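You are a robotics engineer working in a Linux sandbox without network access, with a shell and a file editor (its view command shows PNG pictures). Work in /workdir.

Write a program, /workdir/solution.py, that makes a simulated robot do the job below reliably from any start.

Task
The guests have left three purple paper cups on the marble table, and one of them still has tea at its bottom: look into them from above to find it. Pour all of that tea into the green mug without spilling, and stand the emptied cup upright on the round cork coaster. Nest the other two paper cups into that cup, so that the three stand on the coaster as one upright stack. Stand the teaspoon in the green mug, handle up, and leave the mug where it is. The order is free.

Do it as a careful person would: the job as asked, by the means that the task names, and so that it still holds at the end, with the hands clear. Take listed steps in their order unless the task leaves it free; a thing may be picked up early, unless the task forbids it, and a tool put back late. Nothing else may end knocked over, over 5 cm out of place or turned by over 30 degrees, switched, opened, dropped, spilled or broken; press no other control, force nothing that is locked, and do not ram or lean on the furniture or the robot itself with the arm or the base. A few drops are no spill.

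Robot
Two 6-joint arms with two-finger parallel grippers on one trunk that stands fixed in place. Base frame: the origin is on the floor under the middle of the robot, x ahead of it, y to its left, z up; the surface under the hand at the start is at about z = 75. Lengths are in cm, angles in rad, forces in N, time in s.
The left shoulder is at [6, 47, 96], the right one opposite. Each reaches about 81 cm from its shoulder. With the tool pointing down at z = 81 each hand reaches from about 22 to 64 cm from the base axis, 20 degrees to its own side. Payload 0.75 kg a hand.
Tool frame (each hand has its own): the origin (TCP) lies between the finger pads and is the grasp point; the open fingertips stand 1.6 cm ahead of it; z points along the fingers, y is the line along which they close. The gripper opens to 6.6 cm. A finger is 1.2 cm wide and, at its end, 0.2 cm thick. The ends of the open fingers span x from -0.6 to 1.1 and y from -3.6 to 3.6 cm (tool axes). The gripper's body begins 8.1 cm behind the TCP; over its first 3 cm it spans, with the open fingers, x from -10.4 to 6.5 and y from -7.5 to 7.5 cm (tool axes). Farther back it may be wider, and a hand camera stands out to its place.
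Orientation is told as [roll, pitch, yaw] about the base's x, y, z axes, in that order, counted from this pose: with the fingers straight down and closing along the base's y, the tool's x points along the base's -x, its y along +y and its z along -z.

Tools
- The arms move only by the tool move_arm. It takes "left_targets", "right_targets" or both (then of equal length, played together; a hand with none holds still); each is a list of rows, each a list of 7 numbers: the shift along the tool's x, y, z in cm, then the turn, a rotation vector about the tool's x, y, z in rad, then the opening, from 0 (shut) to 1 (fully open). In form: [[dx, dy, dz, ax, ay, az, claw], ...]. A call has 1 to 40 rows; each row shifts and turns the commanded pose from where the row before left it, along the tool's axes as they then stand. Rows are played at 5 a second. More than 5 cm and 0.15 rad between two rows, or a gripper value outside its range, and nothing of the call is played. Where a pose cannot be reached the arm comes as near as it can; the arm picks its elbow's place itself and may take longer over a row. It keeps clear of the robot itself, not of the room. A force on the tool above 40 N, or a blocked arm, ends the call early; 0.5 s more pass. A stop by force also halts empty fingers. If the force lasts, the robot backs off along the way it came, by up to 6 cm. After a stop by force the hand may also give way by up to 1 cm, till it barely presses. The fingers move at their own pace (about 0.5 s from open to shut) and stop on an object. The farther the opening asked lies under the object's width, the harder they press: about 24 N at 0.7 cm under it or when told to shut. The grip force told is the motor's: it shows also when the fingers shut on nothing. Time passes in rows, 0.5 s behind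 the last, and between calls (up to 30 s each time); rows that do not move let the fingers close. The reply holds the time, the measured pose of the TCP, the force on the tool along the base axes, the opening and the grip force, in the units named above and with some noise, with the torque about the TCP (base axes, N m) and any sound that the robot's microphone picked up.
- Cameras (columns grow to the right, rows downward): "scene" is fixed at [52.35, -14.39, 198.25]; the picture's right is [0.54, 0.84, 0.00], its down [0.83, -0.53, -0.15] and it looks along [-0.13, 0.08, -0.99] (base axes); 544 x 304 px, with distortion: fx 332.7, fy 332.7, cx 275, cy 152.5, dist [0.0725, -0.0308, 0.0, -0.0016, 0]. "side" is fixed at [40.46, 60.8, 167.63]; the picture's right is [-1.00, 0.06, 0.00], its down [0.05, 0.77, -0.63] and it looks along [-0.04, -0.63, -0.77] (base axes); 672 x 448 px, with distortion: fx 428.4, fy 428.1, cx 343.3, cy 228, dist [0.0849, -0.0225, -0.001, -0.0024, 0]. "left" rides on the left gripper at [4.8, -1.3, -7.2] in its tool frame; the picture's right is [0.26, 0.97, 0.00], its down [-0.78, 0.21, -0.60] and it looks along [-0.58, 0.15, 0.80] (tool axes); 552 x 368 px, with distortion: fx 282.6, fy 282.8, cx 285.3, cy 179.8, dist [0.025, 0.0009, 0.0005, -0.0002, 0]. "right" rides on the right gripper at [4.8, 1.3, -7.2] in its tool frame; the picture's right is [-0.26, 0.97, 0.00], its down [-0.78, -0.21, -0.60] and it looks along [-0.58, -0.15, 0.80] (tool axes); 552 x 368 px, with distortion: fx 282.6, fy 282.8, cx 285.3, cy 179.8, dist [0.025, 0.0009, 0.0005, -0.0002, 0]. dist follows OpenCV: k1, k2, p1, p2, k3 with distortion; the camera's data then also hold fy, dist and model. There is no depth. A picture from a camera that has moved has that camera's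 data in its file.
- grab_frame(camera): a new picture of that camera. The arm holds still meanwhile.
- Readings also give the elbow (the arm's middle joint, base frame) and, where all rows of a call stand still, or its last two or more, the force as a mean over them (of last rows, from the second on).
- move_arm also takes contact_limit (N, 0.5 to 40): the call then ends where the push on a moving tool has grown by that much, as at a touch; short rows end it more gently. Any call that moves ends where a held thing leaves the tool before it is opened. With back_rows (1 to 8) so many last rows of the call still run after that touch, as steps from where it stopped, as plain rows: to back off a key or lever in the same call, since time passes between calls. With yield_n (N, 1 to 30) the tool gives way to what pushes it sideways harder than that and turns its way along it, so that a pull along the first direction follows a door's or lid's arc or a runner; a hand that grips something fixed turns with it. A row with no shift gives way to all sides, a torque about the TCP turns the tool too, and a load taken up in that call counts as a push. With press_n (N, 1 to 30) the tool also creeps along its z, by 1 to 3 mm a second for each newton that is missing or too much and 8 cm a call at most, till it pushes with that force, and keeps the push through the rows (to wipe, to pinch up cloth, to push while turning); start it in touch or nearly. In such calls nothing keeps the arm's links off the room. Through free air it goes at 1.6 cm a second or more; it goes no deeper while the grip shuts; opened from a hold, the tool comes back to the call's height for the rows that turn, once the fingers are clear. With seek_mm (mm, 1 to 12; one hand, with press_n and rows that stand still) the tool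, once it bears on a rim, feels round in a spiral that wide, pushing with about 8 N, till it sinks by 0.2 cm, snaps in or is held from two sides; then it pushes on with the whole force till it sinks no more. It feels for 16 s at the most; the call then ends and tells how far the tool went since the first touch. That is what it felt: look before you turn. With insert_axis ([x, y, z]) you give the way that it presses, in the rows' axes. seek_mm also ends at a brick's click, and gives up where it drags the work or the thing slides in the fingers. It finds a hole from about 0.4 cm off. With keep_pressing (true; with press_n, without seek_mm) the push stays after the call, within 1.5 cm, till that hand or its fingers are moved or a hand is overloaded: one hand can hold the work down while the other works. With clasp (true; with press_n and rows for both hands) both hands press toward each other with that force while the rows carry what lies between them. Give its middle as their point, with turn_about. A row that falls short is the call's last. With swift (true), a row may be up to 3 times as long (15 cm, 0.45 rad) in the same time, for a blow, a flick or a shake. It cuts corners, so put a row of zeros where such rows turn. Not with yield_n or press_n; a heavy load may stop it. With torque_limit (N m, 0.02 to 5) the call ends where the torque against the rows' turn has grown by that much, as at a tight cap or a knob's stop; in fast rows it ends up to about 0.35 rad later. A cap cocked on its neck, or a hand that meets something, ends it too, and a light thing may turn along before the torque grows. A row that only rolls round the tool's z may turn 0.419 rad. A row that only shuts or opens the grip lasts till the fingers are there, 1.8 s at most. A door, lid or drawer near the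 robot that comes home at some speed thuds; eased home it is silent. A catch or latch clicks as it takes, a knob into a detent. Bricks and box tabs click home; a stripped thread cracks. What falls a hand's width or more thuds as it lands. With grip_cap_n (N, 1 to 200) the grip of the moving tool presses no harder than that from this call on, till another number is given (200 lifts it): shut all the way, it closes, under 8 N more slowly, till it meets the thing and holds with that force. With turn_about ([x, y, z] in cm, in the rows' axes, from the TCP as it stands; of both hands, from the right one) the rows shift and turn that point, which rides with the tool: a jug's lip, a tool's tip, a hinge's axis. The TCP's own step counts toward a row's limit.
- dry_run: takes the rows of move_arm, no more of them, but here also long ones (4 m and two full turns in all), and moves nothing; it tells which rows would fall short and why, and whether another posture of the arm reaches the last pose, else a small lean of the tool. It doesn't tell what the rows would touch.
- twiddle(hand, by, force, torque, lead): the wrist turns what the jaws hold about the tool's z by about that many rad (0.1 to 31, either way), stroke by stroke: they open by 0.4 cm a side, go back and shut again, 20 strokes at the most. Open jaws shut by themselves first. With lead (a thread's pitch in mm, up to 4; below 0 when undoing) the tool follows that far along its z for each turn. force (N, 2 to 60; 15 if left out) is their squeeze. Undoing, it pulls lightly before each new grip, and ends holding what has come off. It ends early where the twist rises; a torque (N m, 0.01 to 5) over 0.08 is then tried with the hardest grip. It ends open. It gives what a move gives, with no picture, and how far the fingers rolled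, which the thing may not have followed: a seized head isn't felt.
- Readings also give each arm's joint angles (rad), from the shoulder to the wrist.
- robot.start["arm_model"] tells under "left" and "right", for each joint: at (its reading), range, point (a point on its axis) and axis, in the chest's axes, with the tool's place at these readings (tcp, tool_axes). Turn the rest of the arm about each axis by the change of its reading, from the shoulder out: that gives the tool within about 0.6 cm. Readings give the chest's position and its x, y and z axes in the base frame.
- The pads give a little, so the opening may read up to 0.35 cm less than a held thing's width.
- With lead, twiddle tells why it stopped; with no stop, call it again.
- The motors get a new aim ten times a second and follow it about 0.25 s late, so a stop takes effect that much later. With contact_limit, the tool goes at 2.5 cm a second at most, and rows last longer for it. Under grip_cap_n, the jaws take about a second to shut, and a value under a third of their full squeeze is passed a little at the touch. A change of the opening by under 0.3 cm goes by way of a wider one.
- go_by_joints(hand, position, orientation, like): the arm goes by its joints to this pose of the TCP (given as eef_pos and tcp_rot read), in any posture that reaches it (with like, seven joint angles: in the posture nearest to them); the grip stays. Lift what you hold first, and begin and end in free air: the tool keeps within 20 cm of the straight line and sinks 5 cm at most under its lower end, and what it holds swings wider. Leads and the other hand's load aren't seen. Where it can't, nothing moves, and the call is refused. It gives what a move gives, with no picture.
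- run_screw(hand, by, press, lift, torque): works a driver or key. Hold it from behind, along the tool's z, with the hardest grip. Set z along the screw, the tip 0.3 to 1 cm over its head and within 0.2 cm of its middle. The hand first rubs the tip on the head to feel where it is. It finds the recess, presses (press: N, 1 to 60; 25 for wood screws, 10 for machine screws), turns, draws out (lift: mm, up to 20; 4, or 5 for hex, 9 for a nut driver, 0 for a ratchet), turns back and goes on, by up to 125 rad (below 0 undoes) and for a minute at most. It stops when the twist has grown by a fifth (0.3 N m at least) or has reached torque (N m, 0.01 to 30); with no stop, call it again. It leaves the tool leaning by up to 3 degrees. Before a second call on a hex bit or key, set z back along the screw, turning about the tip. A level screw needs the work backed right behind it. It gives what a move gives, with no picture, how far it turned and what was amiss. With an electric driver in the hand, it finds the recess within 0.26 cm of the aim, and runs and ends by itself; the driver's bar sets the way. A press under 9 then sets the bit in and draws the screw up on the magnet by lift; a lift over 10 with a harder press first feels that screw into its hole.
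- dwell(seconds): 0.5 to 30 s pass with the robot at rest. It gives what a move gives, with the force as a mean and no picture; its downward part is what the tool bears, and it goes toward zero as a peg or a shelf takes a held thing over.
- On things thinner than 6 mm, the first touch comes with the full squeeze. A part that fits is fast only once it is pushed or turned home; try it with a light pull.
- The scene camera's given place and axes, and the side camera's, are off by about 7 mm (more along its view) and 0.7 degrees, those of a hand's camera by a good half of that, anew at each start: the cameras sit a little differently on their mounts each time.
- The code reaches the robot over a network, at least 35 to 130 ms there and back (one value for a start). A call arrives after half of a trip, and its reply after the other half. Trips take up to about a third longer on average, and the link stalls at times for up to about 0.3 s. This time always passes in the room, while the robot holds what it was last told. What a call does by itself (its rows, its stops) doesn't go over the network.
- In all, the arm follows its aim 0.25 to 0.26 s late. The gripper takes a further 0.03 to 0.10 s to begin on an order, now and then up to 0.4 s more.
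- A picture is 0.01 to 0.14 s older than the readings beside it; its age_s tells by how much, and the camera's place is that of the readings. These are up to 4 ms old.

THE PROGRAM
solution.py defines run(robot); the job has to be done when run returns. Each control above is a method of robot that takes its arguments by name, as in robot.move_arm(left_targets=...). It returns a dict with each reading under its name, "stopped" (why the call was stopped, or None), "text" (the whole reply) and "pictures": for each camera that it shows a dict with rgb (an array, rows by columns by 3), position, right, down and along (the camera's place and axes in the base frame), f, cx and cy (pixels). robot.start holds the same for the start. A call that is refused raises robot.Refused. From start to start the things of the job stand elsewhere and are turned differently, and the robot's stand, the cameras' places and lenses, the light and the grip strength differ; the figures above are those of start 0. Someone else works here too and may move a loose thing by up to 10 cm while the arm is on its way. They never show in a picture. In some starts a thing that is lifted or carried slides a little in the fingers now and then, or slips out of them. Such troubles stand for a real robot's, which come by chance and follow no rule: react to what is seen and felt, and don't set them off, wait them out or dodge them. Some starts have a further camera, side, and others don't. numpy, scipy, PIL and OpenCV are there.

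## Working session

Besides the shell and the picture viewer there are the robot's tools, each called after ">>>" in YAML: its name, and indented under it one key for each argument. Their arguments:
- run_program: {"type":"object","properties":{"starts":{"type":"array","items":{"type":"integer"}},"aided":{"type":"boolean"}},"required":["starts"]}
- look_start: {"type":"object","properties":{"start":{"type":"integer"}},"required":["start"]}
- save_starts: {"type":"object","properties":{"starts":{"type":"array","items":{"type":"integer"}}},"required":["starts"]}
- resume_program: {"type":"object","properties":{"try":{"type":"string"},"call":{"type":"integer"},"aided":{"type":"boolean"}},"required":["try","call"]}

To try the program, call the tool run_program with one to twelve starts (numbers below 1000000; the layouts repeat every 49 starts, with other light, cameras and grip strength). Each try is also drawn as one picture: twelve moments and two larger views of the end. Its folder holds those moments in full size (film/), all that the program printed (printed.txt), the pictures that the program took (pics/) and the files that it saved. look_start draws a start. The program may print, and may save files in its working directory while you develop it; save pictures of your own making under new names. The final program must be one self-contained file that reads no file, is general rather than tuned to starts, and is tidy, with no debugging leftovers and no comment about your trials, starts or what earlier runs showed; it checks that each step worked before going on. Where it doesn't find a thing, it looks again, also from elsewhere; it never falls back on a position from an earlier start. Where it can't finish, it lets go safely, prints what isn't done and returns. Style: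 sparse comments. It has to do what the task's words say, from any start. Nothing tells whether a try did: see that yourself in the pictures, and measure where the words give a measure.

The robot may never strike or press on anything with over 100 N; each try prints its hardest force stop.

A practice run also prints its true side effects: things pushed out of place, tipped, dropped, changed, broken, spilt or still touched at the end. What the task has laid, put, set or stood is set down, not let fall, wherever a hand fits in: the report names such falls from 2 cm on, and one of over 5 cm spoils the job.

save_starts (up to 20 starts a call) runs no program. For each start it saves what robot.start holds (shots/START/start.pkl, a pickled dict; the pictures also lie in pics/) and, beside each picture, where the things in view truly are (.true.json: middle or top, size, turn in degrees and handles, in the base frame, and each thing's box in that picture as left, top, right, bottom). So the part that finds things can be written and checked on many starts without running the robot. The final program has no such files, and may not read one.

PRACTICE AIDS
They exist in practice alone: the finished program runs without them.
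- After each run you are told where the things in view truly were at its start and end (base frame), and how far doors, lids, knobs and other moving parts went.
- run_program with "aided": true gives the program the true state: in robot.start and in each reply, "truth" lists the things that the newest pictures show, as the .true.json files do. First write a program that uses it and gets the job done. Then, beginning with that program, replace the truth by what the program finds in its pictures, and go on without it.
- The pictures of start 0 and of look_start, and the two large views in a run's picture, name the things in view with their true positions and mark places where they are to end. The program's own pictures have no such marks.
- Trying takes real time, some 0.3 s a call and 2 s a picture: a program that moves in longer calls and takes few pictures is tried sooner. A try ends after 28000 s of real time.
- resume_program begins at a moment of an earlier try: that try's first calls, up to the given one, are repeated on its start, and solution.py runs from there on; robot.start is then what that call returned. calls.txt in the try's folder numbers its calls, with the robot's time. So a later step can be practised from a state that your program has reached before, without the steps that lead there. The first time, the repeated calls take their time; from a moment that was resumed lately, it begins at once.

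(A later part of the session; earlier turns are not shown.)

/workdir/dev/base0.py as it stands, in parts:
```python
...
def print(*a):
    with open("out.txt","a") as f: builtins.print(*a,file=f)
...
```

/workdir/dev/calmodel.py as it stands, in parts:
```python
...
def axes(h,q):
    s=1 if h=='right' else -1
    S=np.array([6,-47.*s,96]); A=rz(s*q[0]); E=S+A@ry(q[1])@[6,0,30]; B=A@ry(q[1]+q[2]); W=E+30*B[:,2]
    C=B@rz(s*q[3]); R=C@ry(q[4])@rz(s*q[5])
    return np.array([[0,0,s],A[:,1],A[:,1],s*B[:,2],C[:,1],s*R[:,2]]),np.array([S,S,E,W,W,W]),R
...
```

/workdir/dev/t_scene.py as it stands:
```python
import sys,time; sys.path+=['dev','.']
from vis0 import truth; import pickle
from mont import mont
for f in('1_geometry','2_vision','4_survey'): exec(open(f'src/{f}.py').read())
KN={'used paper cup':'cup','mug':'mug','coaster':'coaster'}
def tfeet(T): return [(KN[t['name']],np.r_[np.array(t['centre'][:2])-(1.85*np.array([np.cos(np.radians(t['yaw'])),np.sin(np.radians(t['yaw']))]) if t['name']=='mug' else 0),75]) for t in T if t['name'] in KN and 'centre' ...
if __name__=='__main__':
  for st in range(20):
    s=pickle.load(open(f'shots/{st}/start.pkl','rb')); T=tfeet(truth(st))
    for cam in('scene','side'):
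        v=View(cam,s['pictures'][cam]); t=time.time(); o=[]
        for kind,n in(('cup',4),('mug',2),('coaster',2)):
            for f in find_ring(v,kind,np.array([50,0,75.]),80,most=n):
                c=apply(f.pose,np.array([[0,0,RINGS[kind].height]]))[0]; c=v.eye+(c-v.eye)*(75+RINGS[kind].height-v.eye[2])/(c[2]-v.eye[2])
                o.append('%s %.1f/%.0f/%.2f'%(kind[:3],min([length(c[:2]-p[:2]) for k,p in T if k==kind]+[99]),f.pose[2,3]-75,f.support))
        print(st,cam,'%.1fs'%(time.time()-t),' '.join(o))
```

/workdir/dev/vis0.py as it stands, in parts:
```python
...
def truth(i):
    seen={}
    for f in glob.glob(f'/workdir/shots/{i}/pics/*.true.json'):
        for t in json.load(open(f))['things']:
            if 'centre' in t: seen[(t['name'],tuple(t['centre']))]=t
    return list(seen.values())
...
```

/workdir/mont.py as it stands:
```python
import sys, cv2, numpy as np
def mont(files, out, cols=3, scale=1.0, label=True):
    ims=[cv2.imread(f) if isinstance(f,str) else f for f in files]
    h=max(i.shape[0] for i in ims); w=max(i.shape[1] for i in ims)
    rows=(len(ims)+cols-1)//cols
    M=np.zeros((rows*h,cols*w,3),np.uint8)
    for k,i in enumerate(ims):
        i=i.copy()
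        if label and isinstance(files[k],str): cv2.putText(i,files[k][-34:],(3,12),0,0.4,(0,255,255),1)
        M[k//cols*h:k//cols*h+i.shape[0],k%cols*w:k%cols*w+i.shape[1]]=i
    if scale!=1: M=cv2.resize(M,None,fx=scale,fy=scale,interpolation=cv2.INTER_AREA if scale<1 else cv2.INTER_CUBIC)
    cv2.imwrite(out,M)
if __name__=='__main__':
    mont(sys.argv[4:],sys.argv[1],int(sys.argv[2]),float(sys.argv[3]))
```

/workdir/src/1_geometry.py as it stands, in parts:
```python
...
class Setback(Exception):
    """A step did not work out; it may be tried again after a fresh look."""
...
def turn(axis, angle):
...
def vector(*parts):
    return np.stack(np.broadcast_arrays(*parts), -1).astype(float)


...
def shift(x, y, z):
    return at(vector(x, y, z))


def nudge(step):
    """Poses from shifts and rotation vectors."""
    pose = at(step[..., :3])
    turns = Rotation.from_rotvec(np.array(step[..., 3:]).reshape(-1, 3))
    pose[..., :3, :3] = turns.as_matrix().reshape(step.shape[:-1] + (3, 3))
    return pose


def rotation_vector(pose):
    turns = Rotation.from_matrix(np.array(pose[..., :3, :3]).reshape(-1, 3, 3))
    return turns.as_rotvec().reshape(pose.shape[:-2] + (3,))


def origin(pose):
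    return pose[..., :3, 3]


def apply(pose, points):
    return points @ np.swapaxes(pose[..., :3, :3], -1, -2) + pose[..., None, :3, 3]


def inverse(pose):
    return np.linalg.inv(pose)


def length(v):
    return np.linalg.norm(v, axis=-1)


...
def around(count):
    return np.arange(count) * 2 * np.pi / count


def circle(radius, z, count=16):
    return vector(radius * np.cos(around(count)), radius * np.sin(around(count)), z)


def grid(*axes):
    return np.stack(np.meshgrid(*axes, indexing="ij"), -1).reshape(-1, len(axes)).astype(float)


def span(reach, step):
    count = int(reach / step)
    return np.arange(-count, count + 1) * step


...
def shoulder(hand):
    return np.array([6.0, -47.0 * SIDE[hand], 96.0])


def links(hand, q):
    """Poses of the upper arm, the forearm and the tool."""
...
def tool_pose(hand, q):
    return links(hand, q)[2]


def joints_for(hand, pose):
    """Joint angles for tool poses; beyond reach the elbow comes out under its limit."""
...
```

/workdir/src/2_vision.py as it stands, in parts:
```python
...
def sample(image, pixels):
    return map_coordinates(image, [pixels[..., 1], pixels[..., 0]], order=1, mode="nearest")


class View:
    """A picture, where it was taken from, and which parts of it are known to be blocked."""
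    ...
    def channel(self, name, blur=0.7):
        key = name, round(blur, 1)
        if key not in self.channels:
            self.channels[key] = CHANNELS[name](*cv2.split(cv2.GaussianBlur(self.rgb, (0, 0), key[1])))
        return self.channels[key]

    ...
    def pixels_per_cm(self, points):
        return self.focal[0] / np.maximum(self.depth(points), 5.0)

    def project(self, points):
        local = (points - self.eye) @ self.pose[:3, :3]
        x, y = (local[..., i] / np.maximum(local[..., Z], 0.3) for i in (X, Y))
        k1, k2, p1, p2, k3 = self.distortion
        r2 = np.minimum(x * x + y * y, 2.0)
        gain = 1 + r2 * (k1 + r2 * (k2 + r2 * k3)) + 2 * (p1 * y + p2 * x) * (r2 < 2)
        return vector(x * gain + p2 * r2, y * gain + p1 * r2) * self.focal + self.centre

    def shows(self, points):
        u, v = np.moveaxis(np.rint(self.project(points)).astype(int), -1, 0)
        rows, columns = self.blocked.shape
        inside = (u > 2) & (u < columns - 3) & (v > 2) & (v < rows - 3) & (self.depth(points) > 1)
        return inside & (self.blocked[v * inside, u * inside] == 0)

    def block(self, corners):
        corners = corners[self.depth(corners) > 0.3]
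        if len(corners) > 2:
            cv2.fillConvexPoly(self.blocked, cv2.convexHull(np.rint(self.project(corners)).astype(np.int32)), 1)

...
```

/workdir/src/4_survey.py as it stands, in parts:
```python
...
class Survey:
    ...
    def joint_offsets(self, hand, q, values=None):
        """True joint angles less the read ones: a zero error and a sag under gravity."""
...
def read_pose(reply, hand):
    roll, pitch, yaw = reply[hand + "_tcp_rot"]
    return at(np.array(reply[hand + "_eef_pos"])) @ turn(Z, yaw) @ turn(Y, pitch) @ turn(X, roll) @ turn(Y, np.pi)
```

View /workdir/v/a.png

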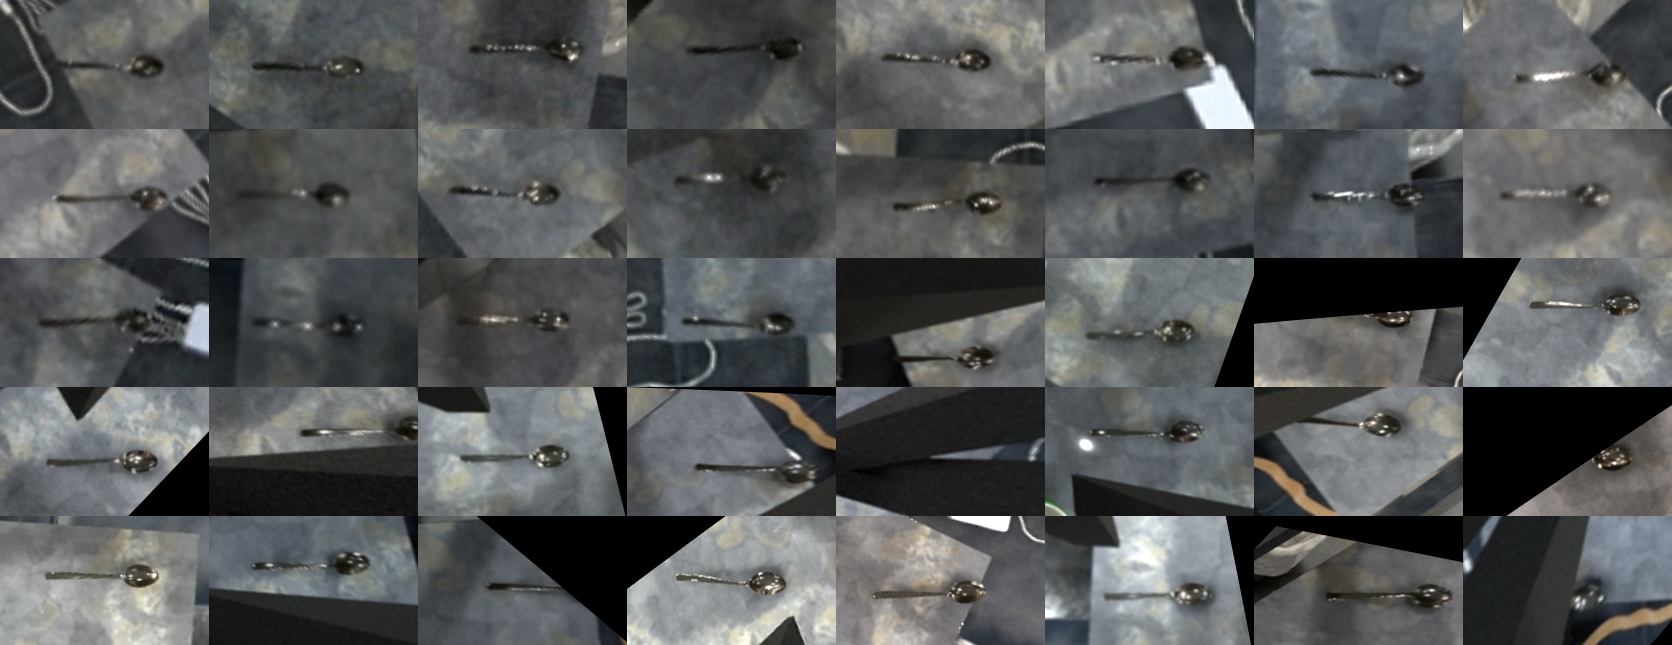

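```bash
cd /workdir; cat > src/3_spoon.py <<'E'

Spoon = namedtuple("Spoon", "pose score")
SPOON_BOWL_AT, SPOON_BOWL = 4.7, np.array([2.3, 1.45, 1.0])
SPOON_POINTS = np.vstack([circle(1, 0, 8) * SPOON_BOWL + [SPOON_BOWL_AT, 0, 0], grid(np.arange(-7, 3, 2), [0], [0])])


class TableMap:
    """How far each spot of the table differs from the marble round it, averaged over views."""

    CELL = 0.2

    def __init__(self, views, low, high):
        self.low = low
        ys, xs = (np.arange(low[i], high[i], self.CELL) for i in (Y, X))
        self.cells = vector(xs[None], ys[:, None], TABLE + 0.8)
        dark, odd, total = np.zeros((3,) + self.cells.shape[:2], np.float32)
        for view in views:
            light = sample(view.channel("light", 0.5), view.project(self.cells))
            marble = cv2.medianBlur(light.astype(np.uint8), 35).astype(np.float32)
            change = (light - marble) / (marble + 15)
            weight = view.shows(self.cells) * view.pixels_per_cm(self.cells)
            dark += weight * np.clip(-change, 0, 0.5)
            odd += weight * np.abs(np.clip(change, -0.5, 0.35))
            total += weight
        self.dark, self.odd = dark / (total + 1e-6), odd / (total + 1e-6)

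    def dark_spots(self, count):
        blob = cv2.GaussianBlur(self.dark, (0, 0), 5) - cv2.GaussianBlur(self.dark, (0, 0), 10)
        peaks = blob == cv2.dilate(blob, np.ones((9, 9), np.uint8))
        return self.cells[peaks][np.argsort(-blob[peaks])[:count]]

    def spoon_scores(self, poses):
        def level(image, points):
            return sample(image, (apply(poses, points)[..., :2] - self.low) / self.CELL)

        along = np.r_[np.linspace(-6.7, 1.7, 12), -7.6, -8.2]
        ridge = level(self.odd, grid(along, [-1.1, -0.2, 0.2, 1.1], [0])).reshape(len(poses), -1, 4) @ [-.5, .5, .5, -.5]
        stretches = np.maximum(ridge[:, :12].reshape(-1, 3, 4).mean(2), 0)
        handle = np.sqrt(stretches).mean(1) ** 2 - 0.3 * np.maximum(ridge[:, 12:].mean(1), 0)
        inside, outside = (np.vstack([circle(f, 0, 10) for f in sizes]) * SPOON_BOWL + [SPOON_BOWL_AT, 0, 0]
                           for sizes in ((0.45, 0.85), (1.5,)))
        bowl = ((level(self.odd, inside) + level(self.dark, inside)).mean(1) / 2
                - level(self.odd, outside).mean(1))
        return np.sqrt(np.maximum(handle, 0) * np.maximum(bowl, 0))

    def spoons(self):
        """Likely poses of the spoon, best first: x runs from the handle to the bowl."""
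        def moves(reach, step, angles):
            x, y, angle = grid(span(reach, step), span(reach, step), angles).T
            return shift(x, y, 0) @ turn(Z, angle)

        coarse = moves(0.6, 0.6, around(120)) @ shift(-SPOON_BOWL_AT, 0, 0)
        fine = moves(0.75, 0.15, span(0.08, 0.02))
        found = []
        for spot in self.dark_spots(25):
            best = at(spot)
            for steps in (coarse, fine):
                scores = self.spoon_scores(best @ steps)
                best = best @ steps[np.argmax(scores)]
            found.append(Spoon(best, scores.max()))
        return sorted(found, key=lambda spoon: -spoon.score)

E
cat > src/5_motion.py <<'E'

# ---------------------------------------------------------------- motion

Obstacle = namedtuple("Obstacle", "xy radius top")
HAND_BALLS = np.array([[x, y, -11.2, 3.3] for x in (-1.8, 3.3) for y in (-4.8, 0, 4.8)]
                      + [[-7.3, 0, -11.4, 3.6], [4.8, 0, -7.7, 2.6], [0, 0, -16, 3.8], [0, 0, -20, 4.0]])
FINGER_BALLS = np.array([[0.2, 0.1, 0.9, 0.8], [0, 0.6, -1.2, 1.3], [0, 1.2, -3.5, 2.0], [0, 1.6, -6, 2.8]])
FINGER_SHAPES = (np.vstack([grid([-0.9, 1.0], [-0.25, 0.5], [1.8]), grid([-2.0, 1.9], [-0.25, 2.3], [-3.5])]),
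                 np.vstack([grid([-2.6, 1.7], [-0.25, 2.7], [-3.3]), grid([-2.6, 2.5], [-0.25, 2.7], [-4.6, -6.8])]))
JOINT_FRICTION = np.radians([0.08, 0.65, 0.28, 0.1, 0.15, 0.2])


def strain(q):
    """How awkward postures are: near a limit or singular; infinite where they cannot be taken."""
    room = np.minimum(q - JOINT_MIN, JOINT_MAX - q)
    cost = (np.maximum(1 - room / [0.3, 0.3, 0.5, 0.4, 0.4, 0.25], 0) ** 2).sum(-1)
    camera_to_forearm = 11.5 * np.sin(q[..., 4]) - 9 * np.cos(q[..., 4]) * np.cos(q[..., 5])
    return np.where((room > 0).all(-1) & ((q[..., 4] < 1.6) | (camera_to_forearm > 8.6)), cost, np.inf)


def path_strain(q):
    smooth = np.abs(np.diff(q, axis=-2)).max((-1, -2)) < 0.9
    return np.where(smooth, strain(q).max(-1), np.inf)


def arm_balls(hand, q, opening):
    """Centres and radii of balls that cover an arm; the first eight are the fingers."""
    upper, fore, tool = links(hand, q)
    finger = FINGER_BALLS + [0, opening / 2, 0, 0]
    parts = ((tool, np.vstack([finger, finger * [1, -1, 1, 1], HAND_BALLS])),
             (fore, grid([0], [0], [0, 6, 12, 18, 24], [4.0])), (upper, grid([0], [0], [-8, 0, 10, 20, 30], [5.0])))
    return (np.concatenate([apply(pose, balls[:, :3]) for pose, balls in parts], -2),
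            np.concatenate([balls[:, 3] for _, balls in parts]))


def gap(points, obstacles):
    """Distance of points from the robot's platform and from upright cylinders."""
    def to_corner(sideways, upwards):
        return np.where(np.minimum(sideways, upwards) > 0, np.hypot(sideways, upwards), np.maximum(sideways, upwards))

    distance = to_corner(points[..., X] - PLATFORM_FRONT, points[..., Z] - PLATFORM_TOP)
    for xy, radius, top in obstacles:
        sideways = np.hypot(points[..., X] - xy[X], points[..., Y] - xy[Y]) - radius
        distance = np.minimum(distance, to_corner(sideways, points[..., Z] - top))
    return distance


def polyline(corners, steps):
    """Points along (..., corner, axis), `steps` for each leg."""
    share = np.arange(steps)[:, None] / steps
    legs = corners[..., :-1, None, :] + share * np.diff(corners, axis=-2)[..., None, :]
    return np.concatenate([legs.reshape(corners.shape[:-2] + (-1, corners.shape[-1])), corners[..., -1:, :]], -2)


def glide(start, goal, steps=12):
    share = np.linspace(0, 1, steps + 1)[:, None]
    poses = start @ nudge(share * np.r_[0, 0, 0, rotation_vector(inverse(start) @ goal)])
    poses[:, :3, 3] = origin(start) + share * (origin(goal) - origin(start))
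    return poses


class Arm:
    """Moves one arm along paths of true joint angles, making up for its sag and friction."""

    def __init__(self, robot, readings, survey, hand):
        self.robot, self.readings, self.survey, self.hand = robot, readings, survey, hand
        self.commanded = read_pose(readings, hand)
        self.asked_opening = self.opening
        self.droop, self.heading = np.zeros(6), np.zeros(6)
        self.aim = self.read_joints
        self.load = None

    @property
    def read_joints(self):
        return joints_for(self.hand, read_pose(self.readings, self.hand))

    @property
    def joints(self):
        q = self.read_joints
        return q + self.survey.joint_offsets(self.hand, q)

    @property
    def pose(self):
        return tool_pose(self.hand, self.joints)

    @property
    def opening(self):
        return self.readings[self.hand + "_opening"]

    def play(self, poses, openings):
        steps = inverse(np.concatenate([self.commanded[None], poses[:-1]])) @ poses
        claws = np.clip(np.broadcast_to(openings, len(poses)) / FULL_OPENING, 0, 1)
        rows = {self.hand + "_targets": np.c_[origin(steps), rotation_vector(steps), claws].tolist()}
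        try:
            self.readings.update(self.robot.move_arm(**rows))
        except self.robot.Refused as refusal:
            raise Setback(f"a move was refused: {refusal}")
        self.commanded, self.asked_opening = poses[-1], claws[-1] * FULL_OPENING
        reached = read_pose(self.readings, self.hand)
        miss = inverse(self.commanded) @ reached
        short = "out of reach" in self.readings["text"] or length(origin(miss)) > 6 or length(rotation_vector(miss)) > 0.2
        if self.readings["stopped"] or short:
            self.commanded, self.aim = reached, self.read_joints
            self.droop, self.heading = np.zeros(6), np.zeros(6)
            raise Setback(f"the {self.hand} arm stopped early: {self.readings['stopped'] or 'it fell short'}")

    def follow(self, path, speed=18.0, spin=0.6, opening=None):
        """Go along a path from the last aim on, easing in and out; speeds are in cm/s and rad/s."""
        path = np.vstack([self.aim, path - self.survey.joint_offsets(self.hand, path)])
        poses = tool_pose(self.hand, path)
        steps = inverse(poses[:-1]) @ poses[1:]
        seconds = np.max([length(origin(steps)) / speed, length(rotation_vector(steps)) / spin,
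                          np.abs(np.diff(path, axis=0)).max(1) / 0.9], 0)
        clock = np.r_[0, np.cumsum(5 * seconds + 1e-6)]
        calls = int(np.ceil(clock[-1] / 36))
        rows = int(np.ceil(clock[-1] / calls)) + 2
        pace = np.minimum(np.minimum(np.arange(rows), np.arange(rows)[::-1]) + 1, 3)
        for call in range(calls):
            times = (call + np.cumsum(pace) / pace.sum()) * clock[-1] / calls
            commands = []
            for q in np.array([np.interp(times, clock, joint) for joint in path.T]).T:
                self.heading = np.clip(self.heading + (q - self.aim) / 0.002, -1, 1)
                self.aim = q
                commands.append(q - self.droop + JOINT_FRICTION * self.heading)
            self.play(tool_pose(self.hand, np.array(commands)), self.asked_opening if opening is None else opening)

    def settle(self, goal, within=0.2, point=(0, 0, 0)):
        """Correct the aim till a point that rides with the tool is where the goal pose has it."""
        probes = np.array([point, (0, 0, 0)], float)
        for _ in range(6):
            if length(apply(self.pose, probes) - apply(goal, probes)).max() < within:
                return
            self.droop = np.clip(self.droop + self.read_joints - self.aim, -0.06, 0.06)
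            self.aim = self.read_joints
            self.follow(joints_for(self.hand, goal)[None], speed=4)

    def move_straight(self, goal, speed=6.0, spin=0.4, opening=None):
        start = tool_pose(self.hand, self.aim + self.survey.joint_offsets(self.hand, self.aim))
        path = joints_for(self.hand, glide(start, goal))
        if np.abs(np.diff(path, axis=0)).max() > 0.9 or (path < JOINT_MIN - 0.15).any() or (path > JOINT_MAX + 0.12).any():
            raise Setback(f"the {self.hand} arm cannot go straight to its goal")
        self.follow(path[1:], speed, spin, opening)

    def set_opening(self, opening, rows=1):
        openings = np.r_[np.linspace(self.opening, opening, rows + 1)[1:], opening, opening]
        self.play(np.tile(self.commanded, (len(openings), 1, 1)), openings)


class Planner:
    """Finds paths on which one arm and its load keep clear of the obstacles and of the other arm."""

    def __init__(self, arm, other, obstacles):
        self.arm, self.hand, self.obstacles = arm, arm.hand, obstacles
        centres, radii = arm_balls(other.hand, other.joints, other.opening)
        self.other_centres, self.other_radii = centres[::2], radii[::2] + 3
        self.random = np.random.default_rng(0)

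    def clearance(self, q, load=None, opening=None):
        """The least gap in each posture; `load` holds points in the tool's axes."""
        load = self.arm.load if load is None else load
        centres, radii = arm_balls(self.hand, q, self.arm.asked_opening if opening is None else opening)
        least = (np.minimum(gap(centres, self.obstacles), centres[..., Z] - TABLE + 1.5) - radii)[..., :-5].min(-1)
        to_other = length(centres[..., ::2, None, :] - self.other_centres) - self.other_radii - radii[::2, None]
        to_own_base = length(centres[..., :18, :2] - shoulder(self.hand)[:2]) - radii[:18] - 9
        least = np.min([least, to_other.min((-1, -2)), to_own_base.min(-1)], 0)
        if load is not None:
            points = apply(tool_pose(self.hand, q), load)
            least = np.minimum(least, np.minimum(gap(points, self.obstacles), points[..., Z] - TABLE + 1.5).min(-1))
        return least

    def cost(self, q, load=None, opening=None, need=0.8):
        """Cost of paths shaped (path, step, joint); infinite where one is blocked or out of reach."""
        cost = path_strain(q)
        good = np.isfinite(cost)
        if good.any():
            room = self.clearance(q[good], load, opening).min(-1)
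            cost[good] += np.where(room > need, np.maximum(1 - room / 4, 0) ** 2 * 2, np.inf)
        return cost

    def first_clear(self, paths, effort):
        """The path of least effort that keeps its distance, except close to its given ends."""
        ends = np.minimum(self.clearance(paths[0, [0, -1]]), 3.5) - 0.4
        steps = length(np.diff(origin(tool_pose(self.hand, paths)), axis=1)) + 5 * length(np.diff(paths, axis=1))
        gone = np.c_[np.zeros(len(paths)), np.cumsum(steps, 1)]
        need = np.minimum(np.minimum(ends[0] + 0.15 * gone, ends[1] + 0.15 * (gone[:, -1:] - gone)), 2.6)
        order = np.argsort(effort)[:np.isfinite(effort).sum()]
        for batch in np.array_split(order, len(order) // 20 + 1):
            clear = batch[(self.clearance(paths[batch]) > need[batch]).all(1)] if len(batch) else batch
            if len(clear):
                return paths[clear[0]]
        raise Setback(f"the {self.hand} arm finds no clear way")

    def free_path(self, goal):
        start = self.arm.joints
        detours = self.random.normal(size=(400, 2, 6)) * [0.3, 0.3, 0.3, 0.4, 0.3, 0.3] - [0, 0.4, 0.1, 0, 0, 0]
        detours *= np.linspace(0, 1.5, 400)[:, None, None]
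        shares = np.sort(np.clip(self.random.uniform(-0.4, 1.4, (400, 2, 1)), 0, 1), axis=1)
        vias = start + shares * (goal - start) + detours
        paths = polyline(np.concatenate([0 * vias[:, :1] + start, vias, 0 * vias[:, :1] + goal], 1), 20)
        inside = np.isfinite(strain(paths)) | (np.abs(paths - start).max(-1) < 0.3)
        effort = length(np.diff(paths, axis=1) * [2, 2, 2, 1, 1, 0.5]).sum(1)
        return self.first_clear(paths, np.where(inside.all(1), effort, np.inf))[1:]

    def upright_path(self, goal, pivot):
        """A path to a tool pose that only turns about the upright through a point in the tool's axes."""
        start, goal = self.arm.pose @ at(pivot), goal @ at(pivot)
        change = at(-origin(goal)) @ goal @ inverse(start) @ at(origin(start))
        yaw = np.arctan2(change[1, 0], change[0, 0])
        lean = np.r_[0, 0, 0, rotation_vector(turn(Z, -yaw) @ change)]
        first, last = np.r_[origin(start), 0], np.r_[origin(goal), 1]
        detours = self.random.normal(size=(900, 2, 4)) * [10, 10, 10, 0.3] * np.linspace(0, 1.5, 900)[:, None, None]
        detours[..., Z] = np.maximum(detours[..., Z], 0)
        shares = np.sort(np.clip(self.random.uniform(-0.3, 1.3, (900, 2, 1)), 0, 1), axis=1)
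        vias = first + shares * (last - first) + detours
        states = polyline(np.concatenate([0 * vias[:, :1] + first, vias, 0 * vias[:, :1] + last], 1), 16)
        yaws = np.where(np.arange(900) % 2, yaw - np.sign(yaw) * 2 * np.pi, yaw)[:, None]
        poses = (at(states[..., :3]) @ turn(Z, yaws * states[..., 3]) @ nudge(lean * np.clip(states[..., 3:], 0, 1))
                 @ at(-origin(start)) @ self.arm.pose)
        paths = joints_for(self.hand, poses)
        effort = (length(np.diff(states[..., :3], axis=1)).sum(1) / 20
                  + np.abs(np.diff(yaws * states[..., 3])).sum(1) / 4 + path_strain(paths[:, 3:]))
        return self.first_clear(paths, effort)[1:]

E
cat > dev/t_spoon.py <<'E'
import sys; sys.path+=['dev','.']
from t_scene import *
exec(open('src/3_spoon.py').read()); exec(open('src/5_motion.py').read())
for st in range(20):
    s=pickle.load(open(f'shots/{st}/start.pkl','rb')); t=[t for t in truth(st) if t['name']=='teaspoon'][0]; o=[]
    for cam in('scene','side','right'):
        v=View(cam,s['pictures'][cam]); t0=time.time()
        for k,p in tfeet(truth(st)): v.block(p+np.vstack([circle(7,0),circle(7,RINGS[k].height)]))
        F=TableMap([v],*WORK_AREA).spoons()
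        ok=[length(origin(f.pose)[:2]-t['centre'][:2])<(4 if cam!='right' else 9) and f.pose[:2,0]@[np.cos(np.radians(t['yaw'])),np.sin(np.radians(t['yaw']))]>.95 for f in F]
        o.append('%s true %.2f false %.2f'%(cam,max([0]+[f.score for f,k in zip(F,ok) if k]),max(f.score for f,k in zip(F,ok) if not k)))
    print(st,' | '.join(o),'%.1fs'%(time.time()-t0))
L=pickle.load(open('runs/004_start6/log.pkl','rb')); ims=[]
fr=[l for l in L if l['kind']=='look']
for l in fr[:4]+[fr[12],fr[15]]:
    h=l['h']; v=View(h,l['r']['pictures'][h]); T=read_pose(l['last'],h)
    for sh in FINGER_SHAPES:
        for sg in(1,-1): v.block(apply(T,(sh+[0,l['last'][h+'_opening']/2,0])*[1,sg,1]))
    im=(v.rgb[...,::-1]*1.3).clip(0,255).astype(np.uint8).copy(); im[cv2.Canny(v.blocked*255,50,100)>0]=(0,255,0); ims.append(im)
mont(ims,'v/a.png',3,.7)
E
python3 dev/t_spoon.py
```

```text
0 scene true 0.19 false 0.25 | side true 0.25 false 0.21 | right true 0.18 false 0.22 0.6s
1 scene true 0.17 false 0.26 | side true 0.19 false 0.25 | right true 0.20 false 0.18 0.4s
2 scene true 0.15 false 0.27 | side true 0.20 false 0.27 | right true 0.12 false 0.19 0.4s
3 scene true 0.24 false 0.23 | side true 0.17 false 0.27 | right true 0.20 false 0.16 0.5s
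4 scene true 0.22 false 0.22 | side true 0.23 false 0.23 | right true 0.27 false 0.17 0.6s
5 scene true 0.21 false 0.25 | side true 0.18 false 0.25 | right true 0.13 false 0.18 0.4s
6 scene true 0.21 false 0.17 | side true 0.00 false 0.23 | right true 0.25 false 0.14 0.4s
7 scene true 0.17 false 0.24 | side true 0.16 false 0.27 | right true 0.16 false 0.19 0.4s
8 scene true 0.17 false 0.22 | side true 0.21 false 0.24 | right true 0.00 false 0.28 0.4s
9 scene true 0.20 false 0.22 | side true 0.13 false 0.26 | right true 0.22 false 0.28 0.6s
10 scene true 0.19 false 0.27 | side true 0.24 false 0.25 | right true 0.23 false 0.25 0.4s
11 scene true 0.15 false 0.27 | side true 0.17 false 0.29 | right true 0.00 false 0.18 0.6s
12 scene true 0.17 false 0.15 | side true 0.11 false 0.22 | right true 0.23 false 0.18 0.6s
13 scene true 0.20 false 0.19 | side true 0.00 false 0.20 | right true 0.19 false 0.25 0.6s
14 scene true 0.19 false 0.26 | side true 0.22 false 0.26 | right true 0.00 false 0.24 0.6s
15 scene true 0.17 false 0.24 | side true 0.25 false 0.22 | right true 0.20 false 0.19 0.6s
16 scene true 0.14 false 0.22 | side true 0.00 false 0.25 | right true 0.20 false 0.19 0.7s
17 scene true 0.14 false 0.25 | side true 0.13 false 0.28 | right true 0.19 false 0.25 0.4s
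18 scene true 0.00 false 0.29 | side true 0.14 false 0.22 | right true 0.24 false 0.22 0.4s
19 scene true 0.16 false 0.29 | side true 0.15 false 0.25 | right true 0.11 false 0.24 0.4s
```

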